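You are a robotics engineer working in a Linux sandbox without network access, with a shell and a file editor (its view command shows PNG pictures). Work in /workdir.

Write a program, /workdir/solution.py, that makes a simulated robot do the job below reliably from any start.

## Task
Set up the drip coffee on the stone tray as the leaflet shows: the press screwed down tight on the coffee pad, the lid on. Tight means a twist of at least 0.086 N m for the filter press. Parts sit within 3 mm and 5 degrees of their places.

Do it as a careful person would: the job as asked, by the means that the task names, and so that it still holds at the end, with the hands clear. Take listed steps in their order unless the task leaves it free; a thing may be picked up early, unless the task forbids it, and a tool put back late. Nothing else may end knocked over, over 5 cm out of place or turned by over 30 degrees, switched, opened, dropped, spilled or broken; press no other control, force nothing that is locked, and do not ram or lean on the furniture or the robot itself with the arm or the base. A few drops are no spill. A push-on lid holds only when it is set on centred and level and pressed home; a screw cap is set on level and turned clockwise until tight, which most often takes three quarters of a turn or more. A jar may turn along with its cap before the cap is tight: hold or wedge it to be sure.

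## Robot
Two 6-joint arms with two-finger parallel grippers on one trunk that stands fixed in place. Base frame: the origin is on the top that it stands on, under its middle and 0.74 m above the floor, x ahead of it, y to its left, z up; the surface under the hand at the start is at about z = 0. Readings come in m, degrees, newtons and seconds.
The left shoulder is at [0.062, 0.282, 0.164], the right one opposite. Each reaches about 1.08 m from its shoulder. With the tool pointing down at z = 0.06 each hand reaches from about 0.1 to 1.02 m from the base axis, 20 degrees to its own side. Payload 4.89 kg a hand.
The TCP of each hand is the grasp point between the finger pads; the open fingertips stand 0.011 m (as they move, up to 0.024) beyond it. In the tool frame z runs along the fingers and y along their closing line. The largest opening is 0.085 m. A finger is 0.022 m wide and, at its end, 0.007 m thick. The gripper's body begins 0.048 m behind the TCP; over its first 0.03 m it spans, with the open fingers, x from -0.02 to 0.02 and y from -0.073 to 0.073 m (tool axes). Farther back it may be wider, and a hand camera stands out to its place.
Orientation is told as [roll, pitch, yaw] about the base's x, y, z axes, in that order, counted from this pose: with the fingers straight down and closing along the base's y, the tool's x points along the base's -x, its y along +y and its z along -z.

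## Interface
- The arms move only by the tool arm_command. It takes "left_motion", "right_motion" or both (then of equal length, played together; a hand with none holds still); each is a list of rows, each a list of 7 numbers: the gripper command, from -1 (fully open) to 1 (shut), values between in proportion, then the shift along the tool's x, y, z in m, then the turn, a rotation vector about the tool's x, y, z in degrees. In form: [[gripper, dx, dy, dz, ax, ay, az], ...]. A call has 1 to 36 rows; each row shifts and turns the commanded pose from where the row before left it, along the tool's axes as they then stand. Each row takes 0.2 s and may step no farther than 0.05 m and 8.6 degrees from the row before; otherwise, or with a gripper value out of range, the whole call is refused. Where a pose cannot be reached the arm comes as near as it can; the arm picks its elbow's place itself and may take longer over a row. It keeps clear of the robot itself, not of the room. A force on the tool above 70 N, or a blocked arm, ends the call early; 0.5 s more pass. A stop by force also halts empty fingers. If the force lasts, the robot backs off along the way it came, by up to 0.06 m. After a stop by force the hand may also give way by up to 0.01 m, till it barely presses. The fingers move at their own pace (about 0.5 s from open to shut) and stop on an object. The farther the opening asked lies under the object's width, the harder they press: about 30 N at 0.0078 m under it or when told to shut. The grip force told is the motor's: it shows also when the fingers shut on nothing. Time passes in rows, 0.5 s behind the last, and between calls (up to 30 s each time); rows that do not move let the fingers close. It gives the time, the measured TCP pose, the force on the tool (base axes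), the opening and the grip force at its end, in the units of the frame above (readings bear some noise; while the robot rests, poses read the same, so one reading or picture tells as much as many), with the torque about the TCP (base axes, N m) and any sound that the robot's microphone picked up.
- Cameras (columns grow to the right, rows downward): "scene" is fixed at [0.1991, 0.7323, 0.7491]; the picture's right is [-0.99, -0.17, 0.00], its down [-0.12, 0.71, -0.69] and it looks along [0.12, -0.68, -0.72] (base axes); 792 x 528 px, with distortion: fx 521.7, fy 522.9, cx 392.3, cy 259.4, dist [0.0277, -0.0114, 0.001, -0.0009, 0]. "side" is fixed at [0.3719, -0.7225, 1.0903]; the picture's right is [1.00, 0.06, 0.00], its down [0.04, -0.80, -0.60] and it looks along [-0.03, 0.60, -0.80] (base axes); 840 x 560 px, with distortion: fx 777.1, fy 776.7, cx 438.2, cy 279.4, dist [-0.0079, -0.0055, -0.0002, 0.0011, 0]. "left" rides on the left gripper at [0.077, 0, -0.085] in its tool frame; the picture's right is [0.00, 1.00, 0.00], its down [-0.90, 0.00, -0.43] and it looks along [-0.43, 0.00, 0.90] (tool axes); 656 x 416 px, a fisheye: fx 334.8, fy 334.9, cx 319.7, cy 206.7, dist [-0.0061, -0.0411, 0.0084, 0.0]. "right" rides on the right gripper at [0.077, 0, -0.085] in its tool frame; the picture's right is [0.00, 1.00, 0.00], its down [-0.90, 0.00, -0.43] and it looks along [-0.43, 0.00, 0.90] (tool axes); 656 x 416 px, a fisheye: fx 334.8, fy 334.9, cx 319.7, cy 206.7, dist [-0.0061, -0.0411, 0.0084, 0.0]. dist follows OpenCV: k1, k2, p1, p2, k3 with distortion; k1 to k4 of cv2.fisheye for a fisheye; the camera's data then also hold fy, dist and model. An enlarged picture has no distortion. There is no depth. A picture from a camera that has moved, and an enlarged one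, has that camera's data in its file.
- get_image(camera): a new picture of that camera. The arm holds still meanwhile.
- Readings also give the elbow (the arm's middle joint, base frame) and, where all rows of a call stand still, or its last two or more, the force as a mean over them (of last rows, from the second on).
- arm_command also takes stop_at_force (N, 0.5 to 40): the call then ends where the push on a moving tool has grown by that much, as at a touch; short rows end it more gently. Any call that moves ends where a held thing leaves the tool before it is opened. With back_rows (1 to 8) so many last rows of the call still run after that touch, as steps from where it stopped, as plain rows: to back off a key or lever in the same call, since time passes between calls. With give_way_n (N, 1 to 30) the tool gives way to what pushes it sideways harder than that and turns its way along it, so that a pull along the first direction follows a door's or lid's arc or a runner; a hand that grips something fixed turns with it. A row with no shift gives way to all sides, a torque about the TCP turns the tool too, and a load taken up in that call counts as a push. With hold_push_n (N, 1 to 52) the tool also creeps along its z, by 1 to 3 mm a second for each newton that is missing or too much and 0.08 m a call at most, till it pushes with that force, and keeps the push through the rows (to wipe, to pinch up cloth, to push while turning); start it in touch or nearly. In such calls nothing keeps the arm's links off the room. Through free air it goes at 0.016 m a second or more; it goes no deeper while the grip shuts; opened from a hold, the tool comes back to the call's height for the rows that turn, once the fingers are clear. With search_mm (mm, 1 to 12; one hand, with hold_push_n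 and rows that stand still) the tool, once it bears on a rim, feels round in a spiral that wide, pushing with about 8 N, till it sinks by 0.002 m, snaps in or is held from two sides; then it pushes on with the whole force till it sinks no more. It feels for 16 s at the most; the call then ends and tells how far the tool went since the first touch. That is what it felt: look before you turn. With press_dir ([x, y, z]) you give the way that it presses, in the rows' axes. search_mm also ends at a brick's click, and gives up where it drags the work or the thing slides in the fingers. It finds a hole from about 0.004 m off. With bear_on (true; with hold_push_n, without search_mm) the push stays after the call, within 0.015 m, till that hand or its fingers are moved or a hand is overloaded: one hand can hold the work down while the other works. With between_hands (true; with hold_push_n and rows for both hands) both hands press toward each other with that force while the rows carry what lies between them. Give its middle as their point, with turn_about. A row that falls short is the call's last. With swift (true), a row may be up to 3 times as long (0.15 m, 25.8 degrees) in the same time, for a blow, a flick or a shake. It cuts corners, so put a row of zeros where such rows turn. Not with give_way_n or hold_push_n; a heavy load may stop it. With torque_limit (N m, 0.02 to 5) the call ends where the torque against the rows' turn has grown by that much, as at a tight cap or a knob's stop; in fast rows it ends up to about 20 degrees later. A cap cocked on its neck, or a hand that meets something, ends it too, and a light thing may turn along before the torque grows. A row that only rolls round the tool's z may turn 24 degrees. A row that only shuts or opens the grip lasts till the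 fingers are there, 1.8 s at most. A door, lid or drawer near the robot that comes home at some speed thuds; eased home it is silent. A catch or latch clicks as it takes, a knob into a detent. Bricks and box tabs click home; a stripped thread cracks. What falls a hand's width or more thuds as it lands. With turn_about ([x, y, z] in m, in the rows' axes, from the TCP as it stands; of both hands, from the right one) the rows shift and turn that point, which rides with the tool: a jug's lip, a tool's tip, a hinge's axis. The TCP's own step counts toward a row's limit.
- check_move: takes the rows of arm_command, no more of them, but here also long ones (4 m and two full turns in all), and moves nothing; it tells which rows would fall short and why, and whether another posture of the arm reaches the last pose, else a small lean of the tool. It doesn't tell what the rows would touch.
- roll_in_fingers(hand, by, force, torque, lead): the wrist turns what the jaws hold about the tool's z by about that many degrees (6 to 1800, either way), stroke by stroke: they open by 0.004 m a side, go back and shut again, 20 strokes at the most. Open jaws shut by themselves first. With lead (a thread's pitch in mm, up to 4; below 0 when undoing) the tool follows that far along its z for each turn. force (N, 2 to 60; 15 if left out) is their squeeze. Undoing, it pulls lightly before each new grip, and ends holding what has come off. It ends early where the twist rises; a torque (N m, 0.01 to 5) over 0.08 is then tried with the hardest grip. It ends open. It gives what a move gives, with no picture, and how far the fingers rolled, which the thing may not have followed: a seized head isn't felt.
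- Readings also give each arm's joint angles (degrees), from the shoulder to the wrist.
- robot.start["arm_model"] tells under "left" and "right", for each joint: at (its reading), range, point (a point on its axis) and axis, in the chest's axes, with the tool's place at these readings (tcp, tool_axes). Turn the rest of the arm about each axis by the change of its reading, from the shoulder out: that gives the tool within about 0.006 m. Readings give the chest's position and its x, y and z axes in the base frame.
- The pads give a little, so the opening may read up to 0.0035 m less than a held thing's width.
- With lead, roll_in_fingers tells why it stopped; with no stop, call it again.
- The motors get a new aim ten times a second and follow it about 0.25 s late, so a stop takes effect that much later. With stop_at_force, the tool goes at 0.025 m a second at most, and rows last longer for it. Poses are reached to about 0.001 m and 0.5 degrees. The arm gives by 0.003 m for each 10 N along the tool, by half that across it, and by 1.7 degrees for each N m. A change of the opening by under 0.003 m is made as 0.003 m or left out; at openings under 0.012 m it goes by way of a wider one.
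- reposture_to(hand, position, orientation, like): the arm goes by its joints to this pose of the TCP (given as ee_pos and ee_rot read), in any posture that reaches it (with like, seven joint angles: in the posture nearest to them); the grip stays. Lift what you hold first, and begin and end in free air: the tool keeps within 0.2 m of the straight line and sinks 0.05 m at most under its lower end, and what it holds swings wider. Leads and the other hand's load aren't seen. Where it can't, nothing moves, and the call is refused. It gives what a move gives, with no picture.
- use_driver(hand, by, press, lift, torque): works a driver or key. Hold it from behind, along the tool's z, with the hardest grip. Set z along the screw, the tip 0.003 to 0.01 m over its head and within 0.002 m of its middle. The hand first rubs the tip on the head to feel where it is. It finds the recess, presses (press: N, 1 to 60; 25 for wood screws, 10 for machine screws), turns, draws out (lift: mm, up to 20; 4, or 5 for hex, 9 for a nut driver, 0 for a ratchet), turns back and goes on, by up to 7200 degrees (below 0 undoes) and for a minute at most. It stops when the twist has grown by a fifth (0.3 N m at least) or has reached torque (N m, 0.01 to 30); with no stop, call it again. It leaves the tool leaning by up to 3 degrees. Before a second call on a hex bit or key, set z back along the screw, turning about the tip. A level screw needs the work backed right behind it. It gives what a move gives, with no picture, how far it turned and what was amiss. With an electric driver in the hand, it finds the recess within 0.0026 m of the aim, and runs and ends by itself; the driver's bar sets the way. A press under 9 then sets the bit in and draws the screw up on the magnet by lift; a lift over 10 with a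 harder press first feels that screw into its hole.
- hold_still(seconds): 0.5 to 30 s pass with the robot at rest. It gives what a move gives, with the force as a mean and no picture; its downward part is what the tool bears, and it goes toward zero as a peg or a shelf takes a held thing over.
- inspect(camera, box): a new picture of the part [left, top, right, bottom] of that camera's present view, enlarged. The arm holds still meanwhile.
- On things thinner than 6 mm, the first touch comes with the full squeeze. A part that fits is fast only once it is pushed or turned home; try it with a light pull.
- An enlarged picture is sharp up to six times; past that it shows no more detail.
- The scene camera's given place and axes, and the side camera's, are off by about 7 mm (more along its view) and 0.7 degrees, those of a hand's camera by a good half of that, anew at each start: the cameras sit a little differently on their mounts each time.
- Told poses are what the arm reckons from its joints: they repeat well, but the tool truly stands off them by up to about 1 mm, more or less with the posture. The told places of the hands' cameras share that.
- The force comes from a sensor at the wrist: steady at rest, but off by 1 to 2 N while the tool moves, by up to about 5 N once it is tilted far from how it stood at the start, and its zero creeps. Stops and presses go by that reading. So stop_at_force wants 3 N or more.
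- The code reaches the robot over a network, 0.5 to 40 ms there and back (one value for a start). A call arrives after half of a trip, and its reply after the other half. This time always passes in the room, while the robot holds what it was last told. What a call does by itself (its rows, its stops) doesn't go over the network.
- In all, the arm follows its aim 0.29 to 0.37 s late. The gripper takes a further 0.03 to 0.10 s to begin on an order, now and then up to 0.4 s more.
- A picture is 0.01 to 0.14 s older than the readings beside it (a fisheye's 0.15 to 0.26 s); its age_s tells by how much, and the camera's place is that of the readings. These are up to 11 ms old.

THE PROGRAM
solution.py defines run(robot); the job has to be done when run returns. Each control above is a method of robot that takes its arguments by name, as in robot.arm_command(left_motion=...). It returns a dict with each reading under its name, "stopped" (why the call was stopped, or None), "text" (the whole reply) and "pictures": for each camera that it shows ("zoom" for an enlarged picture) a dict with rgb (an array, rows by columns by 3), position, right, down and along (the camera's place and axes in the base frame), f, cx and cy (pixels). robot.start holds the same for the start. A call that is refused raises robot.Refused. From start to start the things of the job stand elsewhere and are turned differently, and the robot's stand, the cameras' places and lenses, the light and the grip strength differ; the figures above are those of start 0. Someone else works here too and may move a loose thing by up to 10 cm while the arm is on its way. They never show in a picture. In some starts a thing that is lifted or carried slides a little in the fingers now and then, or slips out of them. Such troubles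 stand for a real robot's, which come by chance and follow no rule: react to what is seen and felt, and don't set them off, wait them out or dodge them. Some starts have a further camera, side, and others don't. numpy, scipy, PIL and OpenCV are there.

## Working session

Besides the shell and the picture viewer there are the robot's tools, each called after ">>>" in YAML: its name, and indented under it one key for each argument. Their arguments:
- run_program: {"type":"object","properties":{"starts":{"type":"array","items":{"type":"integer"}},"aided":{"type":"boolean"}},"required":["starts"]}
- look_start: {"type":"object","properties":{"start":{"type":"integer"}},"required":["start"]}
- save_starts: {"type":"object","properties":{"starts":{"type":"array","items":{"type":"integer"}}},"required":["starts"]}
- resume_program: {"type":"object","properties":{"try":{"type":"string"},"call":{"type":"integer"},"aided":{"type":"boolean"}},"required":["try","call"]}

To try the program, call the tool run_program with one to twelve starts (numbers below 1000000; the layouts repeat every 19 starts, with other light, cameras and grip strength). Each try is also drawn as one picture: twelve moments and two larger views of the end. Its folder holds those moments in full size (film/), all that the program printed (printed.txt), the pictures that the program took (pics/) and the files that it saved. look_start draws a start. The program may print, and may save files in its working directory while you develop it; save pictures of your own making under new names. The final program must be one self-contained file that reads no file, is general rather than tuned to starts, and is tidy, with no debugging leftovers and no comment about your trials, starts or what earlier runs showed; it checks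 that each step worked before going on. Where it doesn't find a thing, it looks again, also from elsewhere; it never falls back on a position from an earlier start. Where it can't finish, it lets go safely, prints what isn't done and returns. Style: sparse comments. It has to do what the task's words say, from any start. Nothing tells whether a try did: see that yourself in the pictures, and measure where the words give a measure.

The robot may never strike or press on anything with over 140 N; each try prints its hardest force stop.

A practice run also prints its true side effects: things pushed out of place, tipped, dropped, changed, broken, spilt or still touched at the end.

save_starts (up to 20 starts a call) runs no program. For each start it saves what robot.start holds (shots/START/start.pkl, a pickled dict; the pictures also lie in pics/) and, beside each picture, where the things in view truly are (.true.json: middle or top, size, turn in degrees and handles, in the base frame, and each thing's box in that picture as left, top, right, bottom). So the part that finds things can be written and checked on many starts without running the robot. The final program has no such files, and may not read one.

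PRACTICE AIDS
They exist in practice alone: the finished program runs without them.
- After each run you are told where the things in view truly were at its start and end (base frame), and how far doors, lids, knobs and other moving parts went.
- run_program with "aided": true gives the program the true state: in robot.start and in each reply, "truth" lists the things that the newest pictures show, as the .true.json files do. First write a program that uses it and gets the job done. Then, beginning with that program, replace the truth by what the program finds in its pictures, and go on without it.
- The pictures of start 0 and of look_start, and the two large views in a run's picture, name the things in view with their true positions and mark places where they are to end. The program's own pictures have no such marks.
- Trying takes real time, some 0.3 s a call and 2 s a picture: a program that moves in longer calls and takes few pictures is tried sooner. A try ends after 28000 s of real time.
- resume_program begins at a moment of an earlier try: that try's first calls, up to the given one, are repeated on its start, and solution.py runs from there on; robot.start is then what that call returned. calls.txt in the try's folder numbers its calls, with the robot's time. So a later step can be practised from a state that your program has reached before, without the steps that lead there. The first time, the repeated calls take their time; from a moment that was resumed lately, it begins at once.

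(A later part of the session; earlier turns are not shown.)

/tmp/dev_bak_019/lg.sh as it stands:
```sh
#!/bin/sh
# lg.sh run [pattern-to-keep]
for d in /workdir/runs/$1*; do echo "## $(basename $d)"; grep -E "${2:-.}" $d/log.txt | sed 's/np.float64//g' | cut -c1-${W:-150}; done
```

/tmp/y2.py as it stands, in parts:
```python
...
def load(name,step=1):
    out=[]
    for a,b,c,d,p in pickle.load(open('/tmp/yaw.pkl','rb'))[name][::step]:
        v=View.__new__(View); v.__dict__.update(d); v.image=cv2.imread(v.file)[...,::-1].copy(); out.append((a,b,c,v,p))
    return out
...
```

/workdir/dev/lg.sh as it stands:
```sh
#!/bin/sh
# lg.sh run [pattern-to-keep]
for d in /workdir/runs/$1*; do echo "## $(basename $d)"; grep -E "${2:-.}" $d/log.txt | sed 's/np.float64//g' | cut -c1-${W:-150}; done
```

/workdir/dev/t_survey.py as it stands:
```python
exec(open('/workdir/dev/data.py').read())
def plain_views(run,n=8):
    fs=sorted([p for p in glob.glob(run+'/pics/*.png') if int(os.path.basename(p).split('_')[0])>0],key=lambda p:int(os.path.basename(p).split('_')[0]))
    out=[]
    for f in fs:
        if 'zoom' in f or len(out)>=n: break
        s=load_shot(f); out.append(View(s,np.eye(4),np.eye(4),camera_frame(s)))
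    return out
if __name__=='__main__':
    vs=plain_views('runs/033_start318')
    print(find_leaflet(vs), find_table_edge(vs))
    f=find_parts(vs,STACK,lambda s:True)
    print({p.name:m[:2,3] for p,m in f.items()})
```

>>> run_program:
  starts: [378,379,380,381,382,383,384,385,386,387,388,389]

```text
start 378: the program ran to its end; ended at 609 s after 428 calls; force stops 0; side effects: none; picture: runs/044_start378/film.png
truly, at the start (base frame, m): stone tray middle [0.328, 0.123, 0.01], turned -89.0 degrees; warming bowl middle [0.332, 0.363, 0.025], turned 87.0 degrees; coffee glass middle [0.153, 0.183, 0.043], turned -157.0 degrees; filter plate middle [0.246, 0.542, 0.009], turned 46.0 degrees; filter chamber middle [0.356, -0.132, 0.029], turned 146.0 degrees; coffee pad middle [0.173, 0.345, 0.007], turned -156.0 degrees; filter lid middle [0.246, -0.11, 0.019], turned -90.0 degrees; filter press middle [0.472, 0.153, 0.023], turned -28.0 degrees; leaflet middle [0.637, 0.185, 0.133], turned -94.0 degrees
truly, at the end (base frame, m): stone tray middle [0.328, 0.123, 0.01], turned -89.0 degrees; warming bowl middle [0.328, 0.124, 0.039], turned 59.0 degrees; coffee glass middle [0.328, 0.123, 0.068], turned -145.0 degrees; filter plate middle [0.328, 0.123, 0.112], turned -40.0 degrees; filter chamber middle [0.328, 0.123, 0.134], turned 92.0 degrees; coffee pad middle [0.326, 0.124, 0.122], turned -166.0 degrees; filter lid middle [0.328, 0.123, 0.175], turned -77.0 degrees; filter press middle [0.328, 0.123, 0.152], turned -30.0 degrees
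the drip coffee is set up

start 379: the program ran to its end; ended at 742 s after 496 calls; force stops 0; side effects: none; picture: runs/044_start379/film.png
truly, at the start (base frame, m): stone tray middle [0.341, 0.186, 0.01], turned -90.0 degrees; warming bowl middle [0.176, 0.251, 0.025], turned 146.0 degrees; coffee glass middle [0.401, -0.097, 0.043], turned -17.0 degrees; filter plate middle [0.372, 0.502, 0.009], turned 72.0 degrees; filter chamber middle [0.15, 0.084, 0.029], turned -32.0 degrees; coffee pad middle [0.462, 0.21, 0.007], turned 162.0 degrees; filter lid middle [0.29, -0.128, 0.019], turned -115.0 degrees; filter press middle [0.3, -0.028, 0.023], turned 35.0 degrees; leaflet middle [0.639, 0.223, 0.133], turned -93.0 degrees
truly, at the end (base frame, m): stone tray middle [0.341, 0.186, 0.01], turned -90.0 degrees; warming bowl middle [0.34, 0.186, 0.039], turned 155.0 degrees; coffee glass middle [0.341, 0.186, 0.068], turned 53.0 degrees; filter plate middle [0.341, 0.186, 0.112], turned 22.0 degrees; filter chamber middle [0.341, 0.186, 0.134], turned 91.0 degrees; coffee pad middle [0.341, 0.186, 0.122], turned 149.0 degrees; filter lid middle [0.34, 0.187, 0.175], turned -86.0 degrees; filter press middle [0.341, 0.186, 0.152], turned 66.0 degrees
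the part slipped out of the left hand
the drip coffee is set up

start 380: the program ran to its end; ended at 585 s after 420 calls; force stops 0; side effects: none; picture: runs/044_start380/film.png
truly, at the start (base frame, m): stone tray middle [0.213, 0.08, 0.01], turned 52.0 degrees; warming bowl middle [0.424, 0.288, 0.025], turned 91.0 degrees; coffee glass middle [0.403, 0.163, 0.043], turned 165.0 degrees; filter plate middle [0.258, 0.375, 0.009], turned -59.0 degrees; filter chamber middle [0.391, -0.226, 0.029], turned 102.0 degrees; coffee pad middle [0.216, 0.248, 0.007], turned 104.0 degrees; filter lid middle [0.445, -0.023, 0.019], turned 79.0 degrees; filter press middle [0.294, -0.122, 0.023], turned -50.0 degrees; leaflet middle [0.634, 0.166, 0.133], turned -94.0 degrees
truly, at the end (base frame, m): stone tray middle [0.213, 0.08, 0.01], turned 52.0 degrees; warming bowl middle [0.213, 0.08, 0.039], turned 45.0 degrees; coffee glass middle [0.213, 0.08, 0.068], turned 137.0 degrees; filter plate middle [0.212, 0.08, 0.112], turned -67.0 degrees; filter chamber middle [0.212, 0.08, 0.134], turned -127.0 degrees; coffee pad middle [0.212, 0.08, 0.122], turned 92.0 degrees; filter lid middle [0.212, 0.081, 0.175], turned 112.0 degrees; filter press middle [0.212, 0.08, 0.152], turned -29.0 degrees
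the drip coffee is set up

start 381: the program ran to its end; ended at 605 s after 419 calls; force stops 0; side effects: none; picture: runs/044_start381/film.png
truly, at the start (base frame, m): stone tray middle [0.285, 0.03, 0.01], turned -90.0 degrees; warming bowl middle [0.332, 0.283, 0.025], turned 47.0 degrees; coffee glass middle [0.328, -0.161, 0.043], turned -36.0 degrees; filter plate middle [0.056, 0.171, 0.009], turned 104.0 degrees; filter chamber middle [0.232, -0.304, 0.029], turned -9.0 degrees; coffee pad middle [0.172, 0.186, 0.007], turned 52.0 degrees; filter lid middle [0.14, 0.029, 0.019], turned -135.0 degrees; filter press middle [0.405, 0.013, 0.023], turned 90.0 degrees; leaflet middle [0.589, 0.066, 0.133], turned -88.0 degrees
truly, at the end (base frame, m): stone tray middle [0.285, 0.03, 0.01], turned -90.0 degrees; warming bowl middle [0.285, 0.03, 0.039], turned 14.0 degrees; coffee glass middle [0.285, 0.03, 0.068], turned -27.0 degrees; filter plate middle [0.285, 0.03, 0.112], turned 113.0 degrees; filter chamber middle [0.285, 0.03, 0.134], turned 90.0 degrees; coffee pad middle [0.286, 0.031, 0.122], turned 47.0 degrees; filter lid middle [0.286, 0.03, 0.175], turned -145.0 degrees; filter press middle [0.285, 0.03, 0.152], turned 111.0 degrees
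the drip coffee is set up

start 382: the program ran to its end; ended at 591 s after 417 calls; force stops 0; side effects: none; picture: runs/044_start382/film.png
truly, at the start (base frame, m): stone tray middle [0.247, 0.211, 0.01], turned 104.0 degrees; warming bowl middle [0.423, 0.323, 0.025], turned -97.0 degrees; coffee glass middle [0.273, -0.034, 0.043], turned -45.0 degrees; filter plate middle [0.234, 0.415, 0.009], turned 167.0 degrees; filter chamber middle [0.4, -0.206, 0.029], turned 104.0 degrees; coffee pad middle [0.453, 0.197, 0.007], turned -114.0 degrees; filter lid middle [0.444, 0.102, 0.019], turned 157.0 degrees; filter press middle [0.367, -0.112, 0.023], turned -172.0 degrees; leaflet middle [0.624, 0.13, 0.133], turned -90.0 degrees
truly, at the end (base frame, m): stone tray middle [0.247, 0.211, 0.01], turned 104.0 degrees; warming bowl middle [0.246, 0.21, 0.039], turned 109.0 degrees; coffee glass middle [0.247, 0.21, 0.068], turned -22.0 degrees; filter plate middle [0.246, 0.211, 0.112], turned 170.0 degrees; filter chamber middle [0.247, 0.211, 0.134], turned 104.0 degrees; coffee pad middle [0.247, 0.21, 0.122], turned -92.0 degrees; filter lid middle [0.246, 0.21, 0.175], turned 162.0 degrees; filter press middle [0.247, 0.211, 0.152], turned -138.0 degrees
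the drip coffee is set up

start 383: the program ran to its end; ended at 636 s after 448 calls; force stops 0; side effects: none; picture: runs/044_start383/film.png
truly, at the start (base frame, m): stone tray middle [0.335, 0.016, 0.01], turned -78.0 degrees; warming bowl middle [0.354, 0.246, 0.025], turned -109.0 degrees; coffee glass middle [0.143, -0.063, 0.043], turned -176.0 degrees; filter plate middle [0.441, 0.407, 0.009], turned -102.0 degrees; filter chamber middle [0.269, -0.229, 0.029], turned -110.0 degrees; coffee pad middle [0.481, -0.066, 0.007], turned -73.0 degrees; filter lid middle [0.466, -0.147, 0.019], turned 83.0 degrees; filter press middle [0.193, 0.058, 0.023], turned 46.0 degrees; leaflet middle [0.635, 0.014, 0.133], turned -92.0 degrees
truly, at the end (base frame, m): stone tray middle [0.335, 0.016, 0.01], turned -78.0 degrees; warming bowl middle [0.336, 0.016, 0.039], turned -152.0 degrees; coffee glass middle [0.336, 0.016, 0.068], turned -154.0 degrees; filter plate middle [0.336, 0.017, 0.112], turned -159.0 degrees; filter chamber middle [0.336, 0.016, 0.134], turned -78.0 degrees; coffee pad middle [0.336, 0.017, 0.122], turned -78.0 degrees; filter lid middle [0.336, 0.016, 0.175], turned 85.0 degrees; filter press middle [0.336, 0.016, 0.152], turned 59.0 degrees
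the bowl is not between the fingers
the drip coffee is set up

start 384: the program ran to its end; ended at 641 s after 435 calls; force stops 0; side effects: none; picture: runs/044_start384/film.png
truly, at the start (base frame, m): stone tray middle [0.216, 0.091, 0.01], turned 96.0 degrees; warming bowl middle [0.442, 0.229, 0.025], turned -80.0 degrees; coffee glass middle [0.25, -0.195, 0.043], turned -110.0 degrees; filter plate middle [0.289, 0.357, 0.009], turned -92.0 degrees; filter chamber middle [0.475, -0.357, 0.029], turned -6.0 degrees; coffee pad middle [0.379, -0.142, 0.007], turned -75.0 degrees; filter lid middle [0.174, -0.312, 0.019], turned 131.0 degrees; filter press middle [0.068, -0.121, 0.023], turned 147.0 degrees; leaflet middle [0.635, -0.019, 0.133], turned -85.0 degrees
truly, at the end (base frame, m): stone tray middle [0.216, 0.091, 0.01], turned 96.0 degrees; warming bowl middle [0.216, 0.09, 0.039], turned -124.0 degrees; coffee glass middle [0.217, 0.091, 0.068], turned -92.0 degrees; filter plate middle [0.217, 0.092, 0.112], turned -94.0 degrees; filter chamber middle [0.216, 0.092, 0.134], turned 96.0 degrees; coffee pad middle [0.216, 0.092, 0.122], turned -37.0 degrees; filter lid middle [0.217, 0.091, 0.175], turned 167.0 degrees
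the plate is not between the fingers
the drip coffee is set up

start 385: the program ran to its end; ended at 554 s after 404 calls; force stops 0; side effects: none; picture: runs/044_start385/film.png
truly, at the start (base frame, m): stone tray middle [0.079, 0.156, 0.01], turned -8.0 degrees; warming bowl middle [0.262, 0.298, 0.025], turned -100.0 degrees; coffee glass middle [0.104, -0.001, 0.043], turned 94.0 degrees; filter plate middle [0.264, 0.086, 0.009], turned 154.0 degrees; filter chamber middle [0.066, -0.138, 0.029], turned -20.0 degrees; coffee pad middle [0.369, -0.025, 0.007], turned 39.0 degrees; filter lid middle [0.223, -0.19, 0.019], turned 72.0 degrees; filter press middle [0.192, -0.031, 0.023], turned -75.0 degrees; leaflet middle [0.542, 0.111, 0.133], turned -93.0 degrees
truly, at the end (base frame, m): stone tray middle [0.079, 0.156, 0.01], turned -8.0 degrees; warming bowl middle [0.078, 0.156, 0.039], turned -146.0 degrees; coffee glass middle [0.079, 0.155, 0.068], turned 106.0 degrees; filter plate middle [0.078, 0.155, 0.112], turned 148.0 degrees; filter chamber middle [0.078, 0.156, 0.134], turned -7.0 degrees; coffee pad middle [0.079, 0.156, 0.122], turned 69.0 degrees; filter lid middle [0.078, 0.155, 0.175], turned 84.0 degrees; filter press middle [0.078, 0.156, 0.152], turned -49.0 degrees
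the drip coffee is set up

start 386: the program ran to its end; ended at 683 s after 455 calls; force stops 0; side effects: none; picture: runs/044_start386/film.png
truly, at the start (base frame, m): stone tray middle [0.391, 0.293, 0.01], turned -152.0 degrees; warming bowl middle [0.116, 0.201, 0.025], turned 47.0 degrees; coffee glass middle [0.448, -0.025, 0.043], turned -70.0 degrees; filter plate middle [0.425, 0.487, 0.009], turned -61.0 degrees; filter chamber middle [0.315, -0.239, 0.029], turned -94.0 degrees; coffee pad middle [0.221, 0.389, 0.007], turned 177.0 degrees; filter lid middle [0.335, 0.084, 0.019], turned -167.0 degrees; filter press middle [0.232, 0.127, 0.023], turned -5.0 degrees; leaflet middle [0.649, 0.105, 0.133], turned -89.0 degrees
truly, at the end (base frame, m): stone tray middle [0.391, 0.293, 0.01], turned -152.0 degrees; warming bowl middle [0.391, 0.293, 0.039], turned 74.0 degrees; coffee glass middle [0.391, 0.294, 0.068], turned -44.0 degrees; filter plate middle [0.391, 0.294, 0.112], turned -96.0 degrees; filter chamber middle [0.391, 0.294, 0.134], turned 28.0 degrees; coffee pad middle [0.39, 0.295, 0.122], turned 166.0 degrees; filter lid middle [0.391, 0.294, 0.175], turned -138.0 degrees; filter press middle [0.391, 0.294, 0.152], turned -13.0 degrees
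no hand can get at the press
the drip coffee is set up

start 387: the program ran to its end; ended at 630 s after 451 calls; force stops 0; side effects: none; picture: runs/044_start387/film.png
truly, at the start (base frame, m): stone tray middle [0.263, 0.246, 0.01], turned 164.0 degrees; warming bowl middle [0.446, 0.411, 0.025], turned 180.0 degrees; coffee glass middle [0.214, -0.099, 0.043], turned 104.0 degrees; filter plate middle [0.246, 0.554, 0.009], turned -138.0 degrees; filter chamber middle [0.343, -0.145, 0.029], turned -143.0 degrees; coffee pad middle [0.289, 0.43, 0.007], turned 177.0 degrees; filter lid middle [0.526, -0.076, 0.019], turned 50.0 degrees; filter press middle [0.254, 0.081, 0.023], turned 155.0 degrees; leaflet middle [0.627, 0.271, 0.133], turned -91.0 degrees
truly, at the end (base frame, m): stone tray middle [0.263, 0.246, 0.01], turned 164.0 degrees; warming bowl middle [0.264, 0.247, 0.039], turned 22.0 degrees; coffee glass middle [0.264, 0.246, 0.068], turned 158.0 degrees; filter plate middle [0.264, 0.247, 0.112], turned 166.0 degrees; filter chamber middle [0.264, 0.246, 0.134], turned 163.0 degrees; coffee pad middle [0.263, 0.247, 0.122], turned 176.0 degrees; filter lid middle [0.265, 0.246, 0.175], turned 74.0 degrees; filter press middle [0.264, 0.246, 0.152], turned 162.0 degrees
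the fingers met something on their way to the glass
the drip coffee is set up

start 388: the program ran to its end; ended at 637 s after 437 calls; force stops 0; side effects: none; picture: runs/044_start388/film.png
truly, at the start (base frame, m): stone tray middle [0.35, 0.087, 0.01], turned -92.0 degrees; warming bowl middle [0.434, 0.3, 0.025], turned 163.0 degrees; coffee glass middle [0.38, -0.129, 0.043], turned -12.0 degrees; filter plate middle [0.207, 0.497, 0.009], turned -95.0 degrees; filter chamber middle [0.491, -0.197, 0.029], turned 96.0 degrees; coffee pad middle [0.137, 0.252, 0.007], turned 41.0 degrees; filter lid middle [0.218, -0.127, 0.019], turned -178.0 degrees; filter press middle [0.207, 0.094, 0.023], turned 101.0 degrees; leaflet middle [0.636, 0.122, 0.133], turned -87.0 degrees
truly, at the end (base frame, m): stone tray middle [0.35, 0.087, 0.01], turned -92.0 degrees; warming bowl middle [0.351, 0.087, 0.039], turned 131.0 degrees; coffee glass middle [0.35, 0.086, 0.068], turned -13.0 degrees; filter plate middle [0.35, 0.086, 0.112], turned -118.0 degrees; filter chamber middle [0.35, 0.086, 0.134], turned 87.0 degrees; coffee pad middle [0.35, 0.086, 0.122], turned 13.0 degrees; filter lid middle [0.349, 0.085, 0.175], turned -151.0 degrees; filter press middle [0.35, 0.086, 0.152], turned 83.0 degrees
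the drip coffee is set up

start 389: the program ran to its end; ended at 592 s after 404 calls; force stops 0; side effects: none; picture: runs/044_start389/film.png
truly, at the start (base frame, m): stone tray middle [0.27, 0.117, 0.01], turned 163.0 degrees; warming bowl middle [0.305, 0.307, 0.025], turned 168.0 degrees; coffee glass middle [0.243, -0.176, 0.043], turned 53.0 degrees; filter plate middle [0.26, 0.436, 0.009], turned -167.0 degrees; filter chamber middle [0.095, -0.046, 0.029], turned 83.0 degrees; coffee pad middle [0.154, 0.272, 0.007], turned -71.0 degrees; filter lid middle [0.226, -0.033, 0.019], turned 89.0 degrees; filter press middle [0.087, -0.181, 0.023], turned -163.0 degrees; leaflet middle [0.536, 0.178, 0.133], turned -88.0 degrees
truly, at the end (base frame, m): stone tray middle [0.27, 0.117, 0.01], turned 163.0 degrees; warming bowl middle [0.27, 0.117, 0.039], turned 152.0 degrees; coffee glass middle [0.27, 0.117, 0.068], turned 76.0 degrees; filter plate middle [0.27, 0.116, 0.112], turned 175.0 degrees; filter chamber middle [0.27, 0.116, 0.134], turned 164.0 degrees; coffee pad middle [0.27, 0.116, 0.122], turned -86.0 degrees; filter lid middle [0.271, 0.116, 0.175], turned 112.0 degrees; filter press middle [0.27, 0.116, 0.152], turned -117.0 degrees
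the drip coffee is set up
```

```bash
cd /workdir && python3 - <<'E'
from PIL import Image
import glob
for run,n in (('runs/044_start384',12),):
    fs=sorted(glob.glob(run+'/pics/*.png'))[-n:]
    sheet=Image.new('RGB',(4*320,3*300))
    for i,f in enumerate(fs):
        im=Image.open(f); im.thumbnail((320,300)); sheet.paste(im,(i%4*320,i//4*300))
    sheet.save('/tmp/s384.png'); print([f[-12:] for f in fs])
E
```

```text
['354_zoom.png', '357_zoom.png', '365_zoom.png', '368_zoom.png', '379_zoom.png', '446_zoom.png', '451_zoom.png', '456_zoom.png', '462_zoom.png', '466_zoom.png', '470_zoom.png', '478_zoom.png']
```

View /tmp/s384.png

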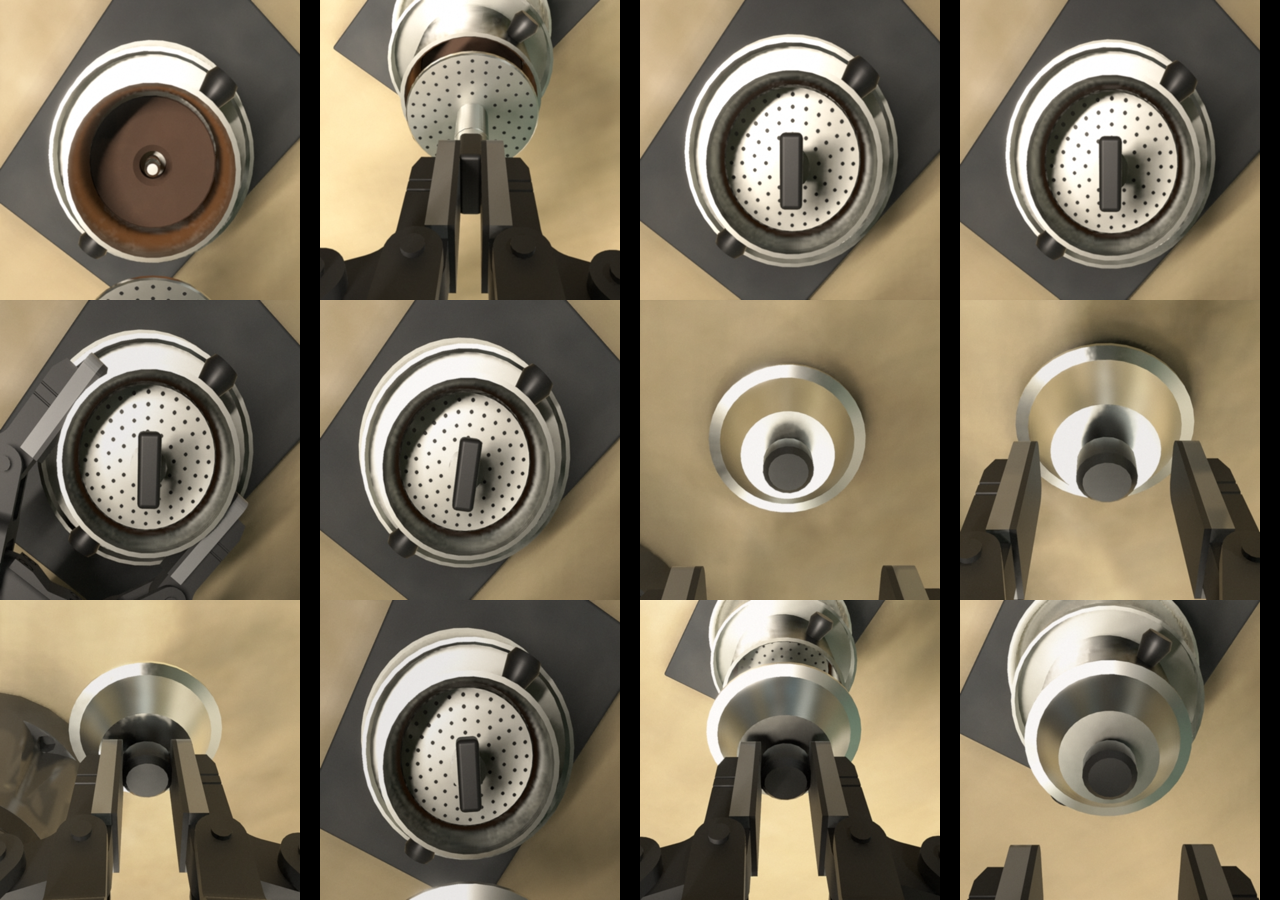

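View /workdir/runs/044_start387/film.png

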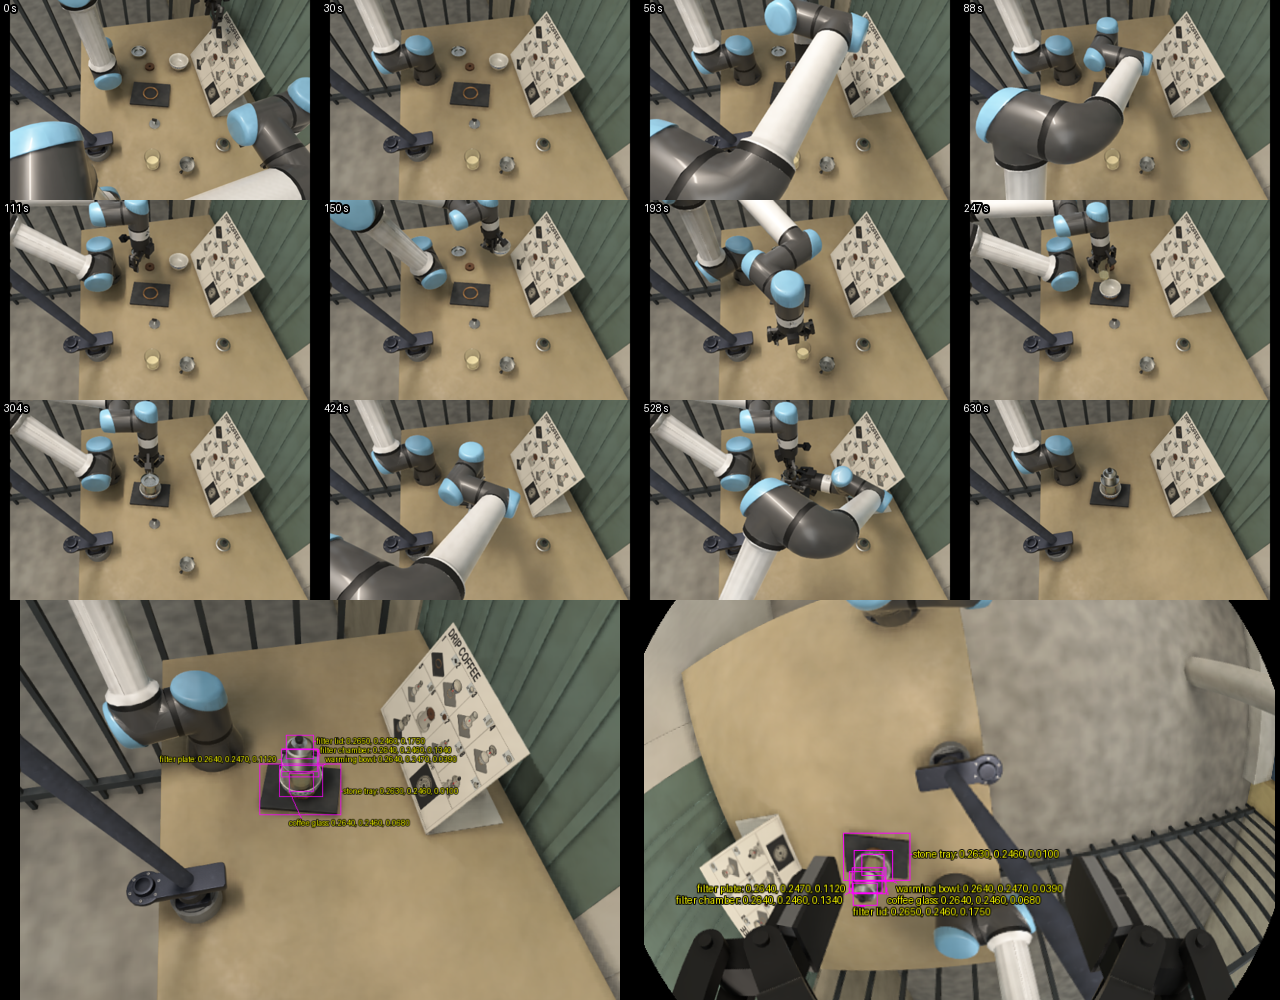

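>>> run_program:
  starts: [390,391,392,393,394,395,396,397,398,399,400,401]

```text
start 390: the program ran to its end; ended at 587 s after 414 calls; force stops 0; side effects: none; picture: runs/045_start390/film.png
truly, at the start (base frame, m): stone tray middle [0.253, 0.189, 0.01], turned -166.0 degrees; warming bowl middle [0.366, 0.357, 0.025], turned -178.0 degrees; coffee glass middle [0.429, 0.184, 0.043], turned 52.0 degrees; filter plate middle [0.357, 0.496, 0.009], turned -65.0 degrees; filter chamber middle [0.309, -0.096, 0.029], turned -33.0 degrees; coffee pad middle [0.186, 0.364, 0.007], turned -59.0 degrees; filter lid middle [0.221, 0.009, 0.019], turned 91.0 degrees; filter press middle [0.454, 0.072, 0.023], turned -179.0 degrees; leaflet middle [0.641, 0.235, 0.133], turned -91.0 degrees
truly, at the end (base frame, m): stone tray middle [0.253, 0.189, 0.01], turned -166.0 degrees; warming bowl middle [0.254, 0.189, 0.039], turned 157.0 degrees; coffee glass middle [0.253, 0.189, 0.068], turned 47.0 degrees; filter plate middle [0.252, 0.19, 0.112], turned -129.0 degrees; filter chamber middle [0.253, 0.19, 0.134], turned 14.0 degrees; coffee pad middle [0.253, 0.189, 0.122], turned -66.0 degrees; filter lid middle [0.254, 0.19, 0.175], turned 125.0 degrees; filter press middle [0.253, 0.19, 0.152], turned -167.0 degrees
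the drip coffee is set up

start 391: the program ran to its end; ended at 582 s after 422 calls; force stops 0; side effects: none; picture: runs/045_start391/film.png
truly, at the start (base frame, m): stone tray middle [0.352, 0.162, 0.01], turned 89.0 degrees; warming bowl middle [0.347, 0.373, 0.025], turned 138.0 degrees; coffee glass middle [0.334, -0.151, 0.043], turned -169.0 degrees; filter plate middle [0.348, 0.529, 0.009], turned -169.0 degrees; filter chamber middle [0.281, -0.011, 0.029], turned -79.0 degrees; coffee pad middle [0.181, 0.153, 0.007], turned -126.0 degrees; filter lid middle [0.164, -0.153, 0.019], turned 58.0 degrees; filter press middle [0.115, 0.065, 0.023], turned 137.0 degrees; leaflet middle [0.612, 0.198, 0.133], turned -83.0 degrees
truly, at the end (base frame, m): stone tray middle [0.352, 0.162, 0.01], turned 89.0 degrees; warming bowl middle [0.352, 0.162, 0.039], turned 107.0 degrees; coffee glass middle [0.352, 0.164, 0.068], turned -146.0 degrees; filter plate middle [0.352, 0.163, 0.112], turned 119.0 degrees; filter chamber middle [0.351, 0.163, 0.134], turned -92.0 degrees; coffee pad middle [0.351, 0.162, 0.122], turned -118.0 degrees; filter lid middle [0.351, 0.163, 0.175], turned 104.0 degrees; filter press middle [0.351, 0.163, 0.152], turned 169.0 degrees
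the drip coffee is set up

start 392: the program ran to its end; ended at 595 s after 404 calls; force stops 0; side effects: none; picture: runs/045_start392/film.png
truly, at the start (base frame, m): stone tray middle [0.364, 0.164, 0.01], turned -88.0 degrees; warming bowl middle [0.537, 0.36, 0.025], turned 167.0 degrees; coffee glass middle [0.36, -0.056, 0.043], turned -122.0 degrees; filter plate middle [0.159, 0.247, 0.009], turned -112.0 degrees; filter chamber middle [0.418, -0.27, 0.029], turned -4.0 degrees; coffee pad middle [0.378, 0.425, 0.007], turned 44.0 degrees; filter lid middle [0.19, 0.102, 0.019], turned 122.0 degrees; filter press middle [0.154, -0.171, 0.023], turned 128.0 degrees; leaflet middle [0.589, -0.009, 0.133], turned -86.0 degrees
truly, at the end (base frame, m): stone tray middle [0.364, 0.164, 0.01], turned -88.0 degrees; warming bowl middle [0.364, 0.164, 0.039], turned 140.0 degrees; coffee glass middle [0.364, 0.164, 0.068], turned -92.0 degrees; filter plate middle [0.364, 0.165, 0.112], turned -144.0 degrees; filter chamber middle [0.363, 0.165, 0.134], turned 92.0 degrees; coffee pad middle [0.364, 0.165, 0.122], turned -6.0 degrees; filter lid middle [0.364, 0.165, 0.175], turned 155.0 degrees; filter press middle [0.363, 0.165, 0.152], turned 169.0 degrees
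the drip coffee is set up

start 393: the program ran to its end; ended at 585 s after 418 calls; force stops 0; side effects: none; picture: runs/045_start393/film.png
truly, at the start (base frame, m): stone tray middle [0.359, 0.166, 0.01], turned 3.0 degrees; warming bowl middle [0.468, 0.486, 0.025], turned -62.0 degrees; coffee glass middle [0.488, 0.018, 0.043], turned 122.0 degrees; filter plate middle [0.29, 0.351, 0.009], turned -21.0 degrees; filter chamber middle [0.411, -0.156, 0.029], turned 85.0 degrees; coffee pad middle [0.113, 0.242, 0.007], turned 52.0 degrees; filter lid middle [0.38, -0.035, 0.019], turned 137.0 degrees; filter press middle [0.195, 0.155, 0.023], turned -34.0 degrees; leaflet middle [0.652, 0.107, 0.133], turned -90.0 degrees
truly, at the end (base frame, m): stone tray middle [0.359, 0.166, 0.01], turned 3.0 degrees; warming bowl middle [0.359, 0.167, 0.039], turned -121.0 degrees; coffee glass middle [0.36, 0.167, 0.068], turned 119.0 degrees; filter plate middle [0.359, 0.167, 0.112], turned -61.0 degrees; filter chamber middle [0.359, 0.167, 0.134], turned 3.0 degrees; coffee pad middle [0.36, 0.167, 0.122], turned 31.0 degrees; filter lid middle [0.359, 0.167, 0.175], turned 165.0 degrees; filter press middle [0.359, 0.167, 0.152], turned -44.0 degrees
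the drip coffee is set up

start 394: the program ran to its end; ended at 597 s after 422 calls; force stops 0; side effects: none; picture: runs/045_start394/film.png
truly, at the start (base frame, m): stone tray middle [0.381, 0.138, 0.01], turned -124.0 degrees; warming bowl middle [0.394, 0.359, 0.025], turned -59.0 degrees; coffee glass middle [0.331, -0.099, 0.043], turned -150.0 degrees; filter plate middle [0.193, 0.004, 0.009], turned -87.0 degrees; filter chamber middle [0.295, -0.255, 0.029], turned -61.0 degrees; coffee pad middle [0.198, 0.359, 0.007], turned -39.0 degrees; filter lid middle [0.057, -0.097, 0.019], turned -163.0 degrees; filter press middle [0.428, -0.087, 0.023], turned 151.0 degrees; leaflet middle [0.609, 0.124, 0.133], turned -90.0 degrees
truly, at the end (base frame, m): stone tray middle [0.381, 0.138, 0.01], turned -124.0 degrees; warming bowl middle [0.381, 0.138, 0.039], turned -84.0 degrees; coffee glass middle [0.382, 0.138, 0.068], turned -113.0 degrees; filter plate middle [0.382, 0.138, 0.112], turned -68.0 degrees; filter chamber middle [0.381, 0.138, 0.134], turned 55.0 degrees; coffee pad middle [0.382, 0.138, 0.122], turned -64.0 degrees; filter lid middle [0.381, 0.139, 0.175], turned 172.0 degrees; filter press middle [0.381, 0.138, 0.152], turned 172.0 degrees
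the drip coffee is set up

start 395: the program ran to its end; ended at 602 s after 420 calls; force stops 0; side effects: none; picture: runs/045_start395/film.png
truly, at the start (base frame, m): stone tray middle [0.365, 0.006, 0.01], turned -173.0 degrees; warming bowl middle [0.356, 0.24, 0.025], turned -82.0 degrees; coffee glass middle [0.324, -0.198, 0.043], turned 42.0 degrees; filter plate middle [0.138, 0.248, 0.009], turned -25.0 degrees; filter chamber middle [0.163, -0.134, 0.029], turned 99.0 degrees; coffee pad middle [0.267, 0.133, 0.007], turned -1.0 degrees; filter lid middle [0.485, -0.242, 0.019], turned -96.0 degrees; filter press middle [0.139, 0.008, 0.023], turned 164.0 degrees; leaflet middle [0.634, 0.04, 0.133], turned -87.0 degrees
truly, at the end (base frame, m): stone tray middle [0.365, 0.006, 0.01], turned -173.0 degrees; warming bowl middle [0.366, 0.007, 0.039], turned -95.0 degrees; coffee glass middle [0.366, 0.006, 0.068], turned 49.0 degrees; filter plate middle [0.367, 0.006, 0.112], turned -56.0 degrees; filter chamber middle [0.367, 0.006, 0.134], turned -172.0 degrees; coffee pad middle [0.368, 0.006, 0.122], turned -19.0 degrees; filter lid middle [0.366, 0.007, 0.175], turned -87.0 degrees; filter press middle [0.367, 0.006, 0.152], turned 146.0 degrees
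the drip coffee is set up

start 396: the program ran to its end; ended at 573 s after 403 calls; force stops 0; side effects: none; picture: runs/045_start396/film.png
truly, at the start (base frame, m): stone tray middle [0.355, -0.123, 0.01], turned -11.0 degrees; warming bowl middle [0.138, 0.233, 0.025], turned 10.0 degrees; coffee glass middle [0.114, -0.119, 0.043], turned -60.0 degrees; filter plate middle [0.164, 0.038, 0.009], turned 104.0 degrees; filter chamber middle [0.208, -0.325, 0.029], turned 73.0 degrees; coffee pad middle [0.422, -0.268, 0.007], turned 116.0 degrees; filter lid middle [0.419, -0.398, 0.019], turned 176.0 degrees; filter press middle [0.298, -0.382, 0.023], turned 66.0 degrees; leaflet middle [0.619, -0.17, 0.133], turned -92.0 degrees
truly, at the end (base frame, m): stone tray middle [0.355, -0.123, 0.01], turned -11.0 degrees; warming bowl middle [0.355, -0.123, 0.039], turned -2.0 degrees; coffee glass middle [0.355, -0.123, 0.068], turned -30.0 degrees; filter plate middle [0.355, -0.123, 0.112], turned 112.0 degrees; filter chamber middle [0.356, -0.123, 0.134], turned 170.0 degrees; coffee pad middle [0.356, -0.124, 0.122], turned 125.0 degrees; filter lid middle [0.356, -0.123, 0.175], turned -135.0 degrees; filter press middle [0.356, -0.123, 0.152], turned 89.0 degrees
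the drip coffee is set up

start 397: the program ran to its end; ended at 590 s after 427 calls; force stops 0; side effects: none; picture: runs/045_start397/film.png
truly, at the start (base frame, m): stone tray middle [0.328, 0.123, 0.01], turned -89.0 degrees; warming bowl middle [0.332, 0.363, 0.025], turned 87.0 degrees; coffee glass middle [0.153, 0.183, 0.043], turned -157.0 degrees; filter plate middle [0.246, 0.542, 0.009], turned 46.0 degrees; filter chamber middle [0.356, -0.132, 0.029], turned 146.0 degrees; coffee pad middle [0.173, 0.345, 0.007], turned -156.0 degrees; filter lid middle [0.246, -0.11, 0.019], turned -90.0 degrees; filter press middle [0.472, 0.153, 0.023], turned -28.0 degrees; leaflet middle [0.637, 0.185, 0.133], turned -94.0 degrees
truly, at the end (base frame, m): stone tray middle [0.328, 0.123, 0.01], turned -89.0 degrees; warming bowl middle [0.328, 0.124, 0.039], turned 58.0 degrees; coffee glass middle [0.327, 0.123, 0.068], turned -146.0 degrees; filter plate middle [0.327, 0.123, 0.112], turned -41.0 degrees; filter chamber middle [0.328, 0.123, 0.134], turned 92.0 degrees; coffee pad middle [0.328, 0.123, 0.122], turned -161.0 degrees; filter lid middle [0.328, 0.124, 0.175], turned -79.0 degrees; filter press middle [0.328, 0.123, 0.152], turned -29.0 degrees
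the drip coffee is set up

start 398: the program ran to its end; ended at 574 s after 411 calls; force stops 0; side effects: none; picture: runs/045_start398/film.png
truly, at the start (base frame, m): stone tray middle [0.341, 0.186, 0.01], turned -90.0 degrees; warming bowl middle [0.176, 0.251, 0.025], turned 146.0 degrees; coffee glass middle [0.401, -0.097, 0.043], turned -17.0 degrees; filter plate middle [0.372, 0.502, 0.009], turned 72.0 degrees; filter chamber middle [0.15, 0.084, 0.029], turned -32.0 degrees; coffee pad middle [0.462, 0.21, 0.007], turned 162.0 degrees; filter lid middle [0.29, -0.128, 0.019], turned -115.0 degrees; filter press middle [0.3, -0.028, 0.023], turned 35.0 degrees; leaflet middle [0.639, 0.223, 0.133], turned -93.0 degrees
truly, at the end (base frame, m): stone tray middle [0.341, 0.186, 0.01], turned -90.0 degrees; warming bowl middle [0.34, 0.186, 0.039], turned 150.0 degrees; coffee glass middle [0.341, 0.187, 0.068], turned 13.0 degrees; filter plate middle [0.341, 0.186, 0.112], turned 2.0 degrees; filter chamber middle [0.341, 0.186, 0.134], turned 89.0 degrees; coffee pad middle [0.341, 0.186, 0.122], turned 129.0 degrees; filter lid middle [0.341, 0.186, 0.175], turned -85.0 degrees; filter press middle [0.341, 0.186, 0.152], turned 61.0 degrees
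the drip coffee is set up

start 399: the program ran to its end; ended at 645 s after 458 calls; force stops 0; side effects: none; picture: runs/045_start399/film.png
truly, at the start (base frame, m): stone tray middle [0.213, 0.08, 0.01], turned 52.0 degrees; warming bowl middle [0.424, 0.288, 0.025], turned 91.0 degrees; coffee glass middle [0.403, 0.163, 0.043], turned 165.0 degrees; filter plate middle [0.258, 0.375, 0.009], turned -59.0 degrees; filter chamber middle [0.391, -0.226, 0.029], turned 102.0 degrees; coffee pad middle [0.216, 0.248, 0.007], turned 104.0 degrees; filter lid middle [0.445, -0.023, 0.019], turned 79.0 degrees; filter press middle [0.294, -0.122, 0.023], turned -50.0 degrees; leaflet middle [0.634, 0.166, 0.133], turned -94.0 degrees
truly, at the end (base frame, m): stone tray middle [0.213, 0.08, 0.01], turned 52.0 degrees; warming bowl middle [0.212, 0.08, 0.039], turned 43.0 degrees; coffee glass middle [0.212, 0.081, 0.068], turned 135.0 degrees; filter plate middle [0.213, 0.081, 0.112], turned -68.0 degrees; filter chamber middle [0.213, 0.081, 0.134], turned -128.0 degrees; coffee pad middle [0.213, 0.081, 0.122], turned 90.0 degrees; filter lid middle [0.212, 0.08, 0.175], turned 108.0 degrees; filter press middle [0.213, 0.081, 0.152], turned -32.0 degrees
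the lid is not between the fingers
the drip coffee is set up

start 400: the program ran to its end; ended at 606 s after 435 calls; force stops 0; side effects: none; picture: runs/045_start400/film.png
truly, at the start (base frame, m): stone tray middle [0.285, 0.03, 0.01], turned -90.0 degrees; warming bowl middle [0.332, 0.284, 0.025], turned 47.0 degrees; coffee glass middle [0.328, -0.161, 0.043], turned -36.0 degrees; filter plate middle [0.056, 0.171, 0.009], turned 104.0 degrees; filter chamber middle [0.232, -0.304, 0.029], turned -9.0 degrees; coffee pad middle [0.172, 0.186, 0.007], turned 52.0 degrees; filter lid middle [0.14, 0.029, 0.019], turned -135.0 degrees; filter press middle [0.405, 0.013, 0.023], turned 90.0 degrees; leaflet middle [0.589, 0.066, 0.133], turned -88.0 degrees
truly, at the end (base frame, m): stone tray middle [0.285, 0.03, 0.01], turned -90.0 degrees; warming bowl middle [0.285, 0.031, 0.039], turned 45.0 degrees; coffee glass middle [0.285, 0.03, 0.068], turned -26.0 degrees; filter plate middle [0.285, 0.03, 0.112], turned 113.0 degrees; filter chamber middle [0.285, 0.031, 0.134], turned 91.0 degrees; coffee pad middle [0.285, 0.03, 0.122], turned 52.0 degrees; filter lid middle [0.285, 0.03, 0.175], turned -124.0 degrees; filter press middle [0.285, 0.031, 0.152], turned 110.0 degrees
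the bowl is not between the fingers
the drip coffee is set up

start 401: the program ran to its end; ended at 581 s after 405 calls; force stops 0; side effects: none; picture: runs/045_start401/film.png
truly, at the start (base frame, m): stone tray middle [0.247, 0.211, 0.01], turned 104.0 degrees; warming bowl middle [0.423, 0.323, 0.025], turned -97.0 degrees; coffee glass middle [0.273, -0.034, 0.043], turned -45.0 degrees; filter plate middle [0.234, 0.415, 0.009], turned 167.0 degrees; filter chamber middle [0.4, -0.206, 0.029], turned 104.0 degrees; coffee pad middle [0.453, 0.197, 0.007], turned -114.0 degrees; filter lid middle [0.444, 0.102, 0.019], turned 157.0 degrees; filter press middle [0.367, -0.112, 0.023], turned -172.0 degrees; leaflet middle [0.624, 0.13, 0.133], turned -90.0 degrees
truly, at the end (base frame, m): stone tray middle [0.247, 0.211, 0.01], turned 104.0 degrees; warming bowl middle [0.246, 0.21, 0.039], turned 108.0 degrees; coffee glass middle [0.247, 0.21, 0.068], turned -21.0 degrees; filter plate middle [0.247, 0.211, 0.112], turned 173.0 degrees; filter chamber middle [0.247, 0.211, 0.134], turned 103.0 degrees; coffee pad middle [0.247, 0.21, 0.122], turned -93.0 degrees; filter lid middle [0.248, 0.211, 0.175], turned 157.0 degrees; filter press middle [0.247, 0.211, 0.152], turned -143.0 degrees
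the drip coffee is set up
```

```bash
cd /workdir && cmp solution.py dev/sol_v4.py && cmp solution.py runs/045_start395/solution.py && echo same-file; f=$(ls shots/*/pics/*.true.json 2>/dev/null | head -1); python3 -c "
import json,sys; d=json.load(open('$f')); print(str(d)[:500])"; cat dev/t_marks.py | head -30 | cut -c1-200; ls runs/045_start395/pics | grep png | tail -14 | tr '\n' ' '; W=140 dev/lg.sh 039 'look look_down . chamber|==== straighten|==== add lid' | grep -A3 -E 'straighten' | grep -v '^--' | head -50
```

```text
same-file
{'time_s': 0.0, 'things': [{'name': 'stone tray', 'centre': [0.213, 0.08, 0.01], 'size': [0.19, 0.136, 0.02], 'yaw': 52.0, 'tilt': 0, 'foot_top_z': [0.0, 0.02], 'box': [45, -144, 234, -21]}, {'name': 'warming bowl', 'centre': [0.424, 0.288, 0.025], 'size': [0.104, 0.101, 0.05], 'yaw': 91.0, 'tilt': 0, 'foot_top_z': [0.0, 0.05], 'box': [246, -76, 375, 24]}, {'name': 'coffee glass', 'centre': [0.403, 0.163, 0.043], 'size': [0.063, 0.063, 0.085], 'yaw': 165.0, 'tilt': 0, 'foot_top_z': [0.0, 0.085],
exec(open('/workdir/dev/t_survey.py').read().split("if __name__")[0])
def marks_of(views,part,n=10):
    out=[]
    for spot in islice(centres(views, upright(0.3, 0.05), part.rims, 0.65, 2 * MM), n):
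        m=[]
        for view in views:
            fit = Fit(view, part.rims, spot, [2 * MM, 2 * MM, 0, 0, 0])
            state, shares = fit.settle(np.zeros(5), MM * np.array([5, 3, 2, 1.4, 0.9]))
            pose = fit.at(state)
            tint = np.median(tints(view, apply(pose, ring(*part.patch))), 0)
            odd = np.nan_to_num(np.linalg.norm((tint - part.tint) / [0.7, 0.1, 0.12]), nan=9)
            m.append(((shares.mean() + shares.max()) / 2 / (1 + odd ** 2 / 3),shares,tint,odd))
        out.append((np.mean(sorted(x[0] for x in m)[-2:]),spot,m))
    return sorted(out,key=lambda o:-o[0])
if __name__=='__main__':
    vs=plain_views(sys.argv[1])
    for part in (TRAY,CHAMBER):
        for mk,spot,m in marks_of(vs,part)[:3]:
            print(part.name,round(mk,2),spot[:2,3])
            for x in sorted(m,key=lambda x:-x[0])[:3]: print('     ',round(x[0],2),x[1].round(2),x[2].round(2),round(x[3],2))
321_zoom.png 330_zoom.png 333_zoom.png 345_zoom.png 411_zoom.png 416_zoom.png 421_zoom.png 429_zoom.png 435_zoom.png 440_zoom.png 446_zoom.png 450_zoom.png 453_zoom.png 462_zoom.png [355  509.9] ==== straighten 
[361  520.5] look look_down l chamber (253.9 190.2 105.1 y13.3 t0.3) [0.57] true(254 190 105 y13 t0)
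[380  541.2] look look_down l chamber (252.9 189.6 105.0 y14.8 t0.5) [0.49] true(252 189 105 y15 t0)
[380  541.2] ==== add lid
[365  537.5] ==== straighten 
[372  551.2] look look_down r chamber (327.4 122.8 105.2 y-88.7 t0.6) [0.51] true(327 123 105 y91 t0)
[372  551.2] ==== add lid
## 039_start344
[355  519.2] ==== straighten 
[363  535.1] look look_down l chamber (248.5 213.1 104.8 y-77.2 t0.4) [0.57] true(248 212 105 y103 t0)
[382  556.6] look look_down l chamber (248.1 211.9 104.8 y-76.3 t0.3) [0.61] true(248 211 105 y104 t0)
[382  556.6] ==== add lid
[360  506.8] ==== straighten 
[367  519.2] look look_down l chamber (337.0 16.0 104.8 y-74.1 t0.3) [0.55] true(337 16 105 y-74 t0)
[386  539.1] look look_down l chamber (336.6 15.9 104.8 y-78.0 t0.5) [0.58] true(337 16 105 y-78 t0)
[404  557.8] look look_down l chamber (336.9 16.3 104.7 y-78.0 t0.3) [0.58] true(337 16 105 y-78 t0)
[360  530.3] ==== straighten 
[367  543.2] look look_down r chamber (213.7 91.9 105.0 y-83.1 t0.4) [0.55] true(214 92 105 y97 t0)
[386  564.9] look look_down r chamber (215.1 91.7 104.8 y-82.3 t0.1) [0.56] true(216 91 105 y98 t0)
[386  564.9] ==== add lid
[389  578.9] ==== straighten 
[397  594.2] look look_down l chamber (77.8 157.6 105.0 y-7.4 t1.7) [0.53] true(78 156 105 y-7 t0)
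[397  594.2] ==== add lid
## 039_start348
[396  604.1] ==== straighten 
[404  621.6] look look_down l chamber (394.2 293.2 104.8 y29.3 t0.4) [0.52] true(393 293 105 y29 t0)
[423  642.7] look look_down l chamber (393.4 292.1 104.6 y29.3 t0.5) [0.5] true(392 292 105 y29 t0)
[442  663.1] look look_down l chamber (393.2 293.0 104.8 y29.3 t0.9) [0.5] true(391 292 105 y29 t0)
[358  519.3] ==== straighten 
[365  531.2] look look_down l chamber (263.9 245.2 104.7 y-20.6 t2.5) [0.49] true(264 247 105 y160 t0)
[383  550.4] look look_down l chamber (263.5 245.9 104.6 y-16.9 t1.5) [0.51] true(263 247 105 y164 t0)
[383  550.4] ==== add lid
[375  557.7] ==== straighten 
[383  574.5] look look_down l chamber (350.0 86.7 104.8 y88.4 t0.7) [0.57] true(351 87 105 y88 t0)
[402  596.7] look look_down l chamber (349.2 87.3 104.9 y86.9 t0.4) [0.61] true(350 87 105 y87 t0)
[402  596.7] ==== add lid
[364  545.6] ==== straighten 
[371  557.5] look look_down l chamber (267.9 117.4 104.8 y-16.5 t0.5) [0.58] true(268 118 105 y164 t0)
[371  557.5] ==== add lid
## 039_start352
[420  637.4] ==== straighten 
[426  648.0] look look_down l chamber (254.1 190.3 105.3 y13.6 t0.8) [0.56] true(255 190 105 y13 t0)
[445  668.9] look look_down l chamber (253.5 191.3 105.1 y14.9 t0.8) [0.52] true(253 190 105 y14 t0)
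[445  668.9] ==== add lid
[430  652.9] ==== straighten 
[438  669.3] look look_down l chamber (352.5 161.3 105.0 y-90.4 t0.2) [0.61] true(353 162 105 y-91 t0)
[438  669.3] ==== add lid
```

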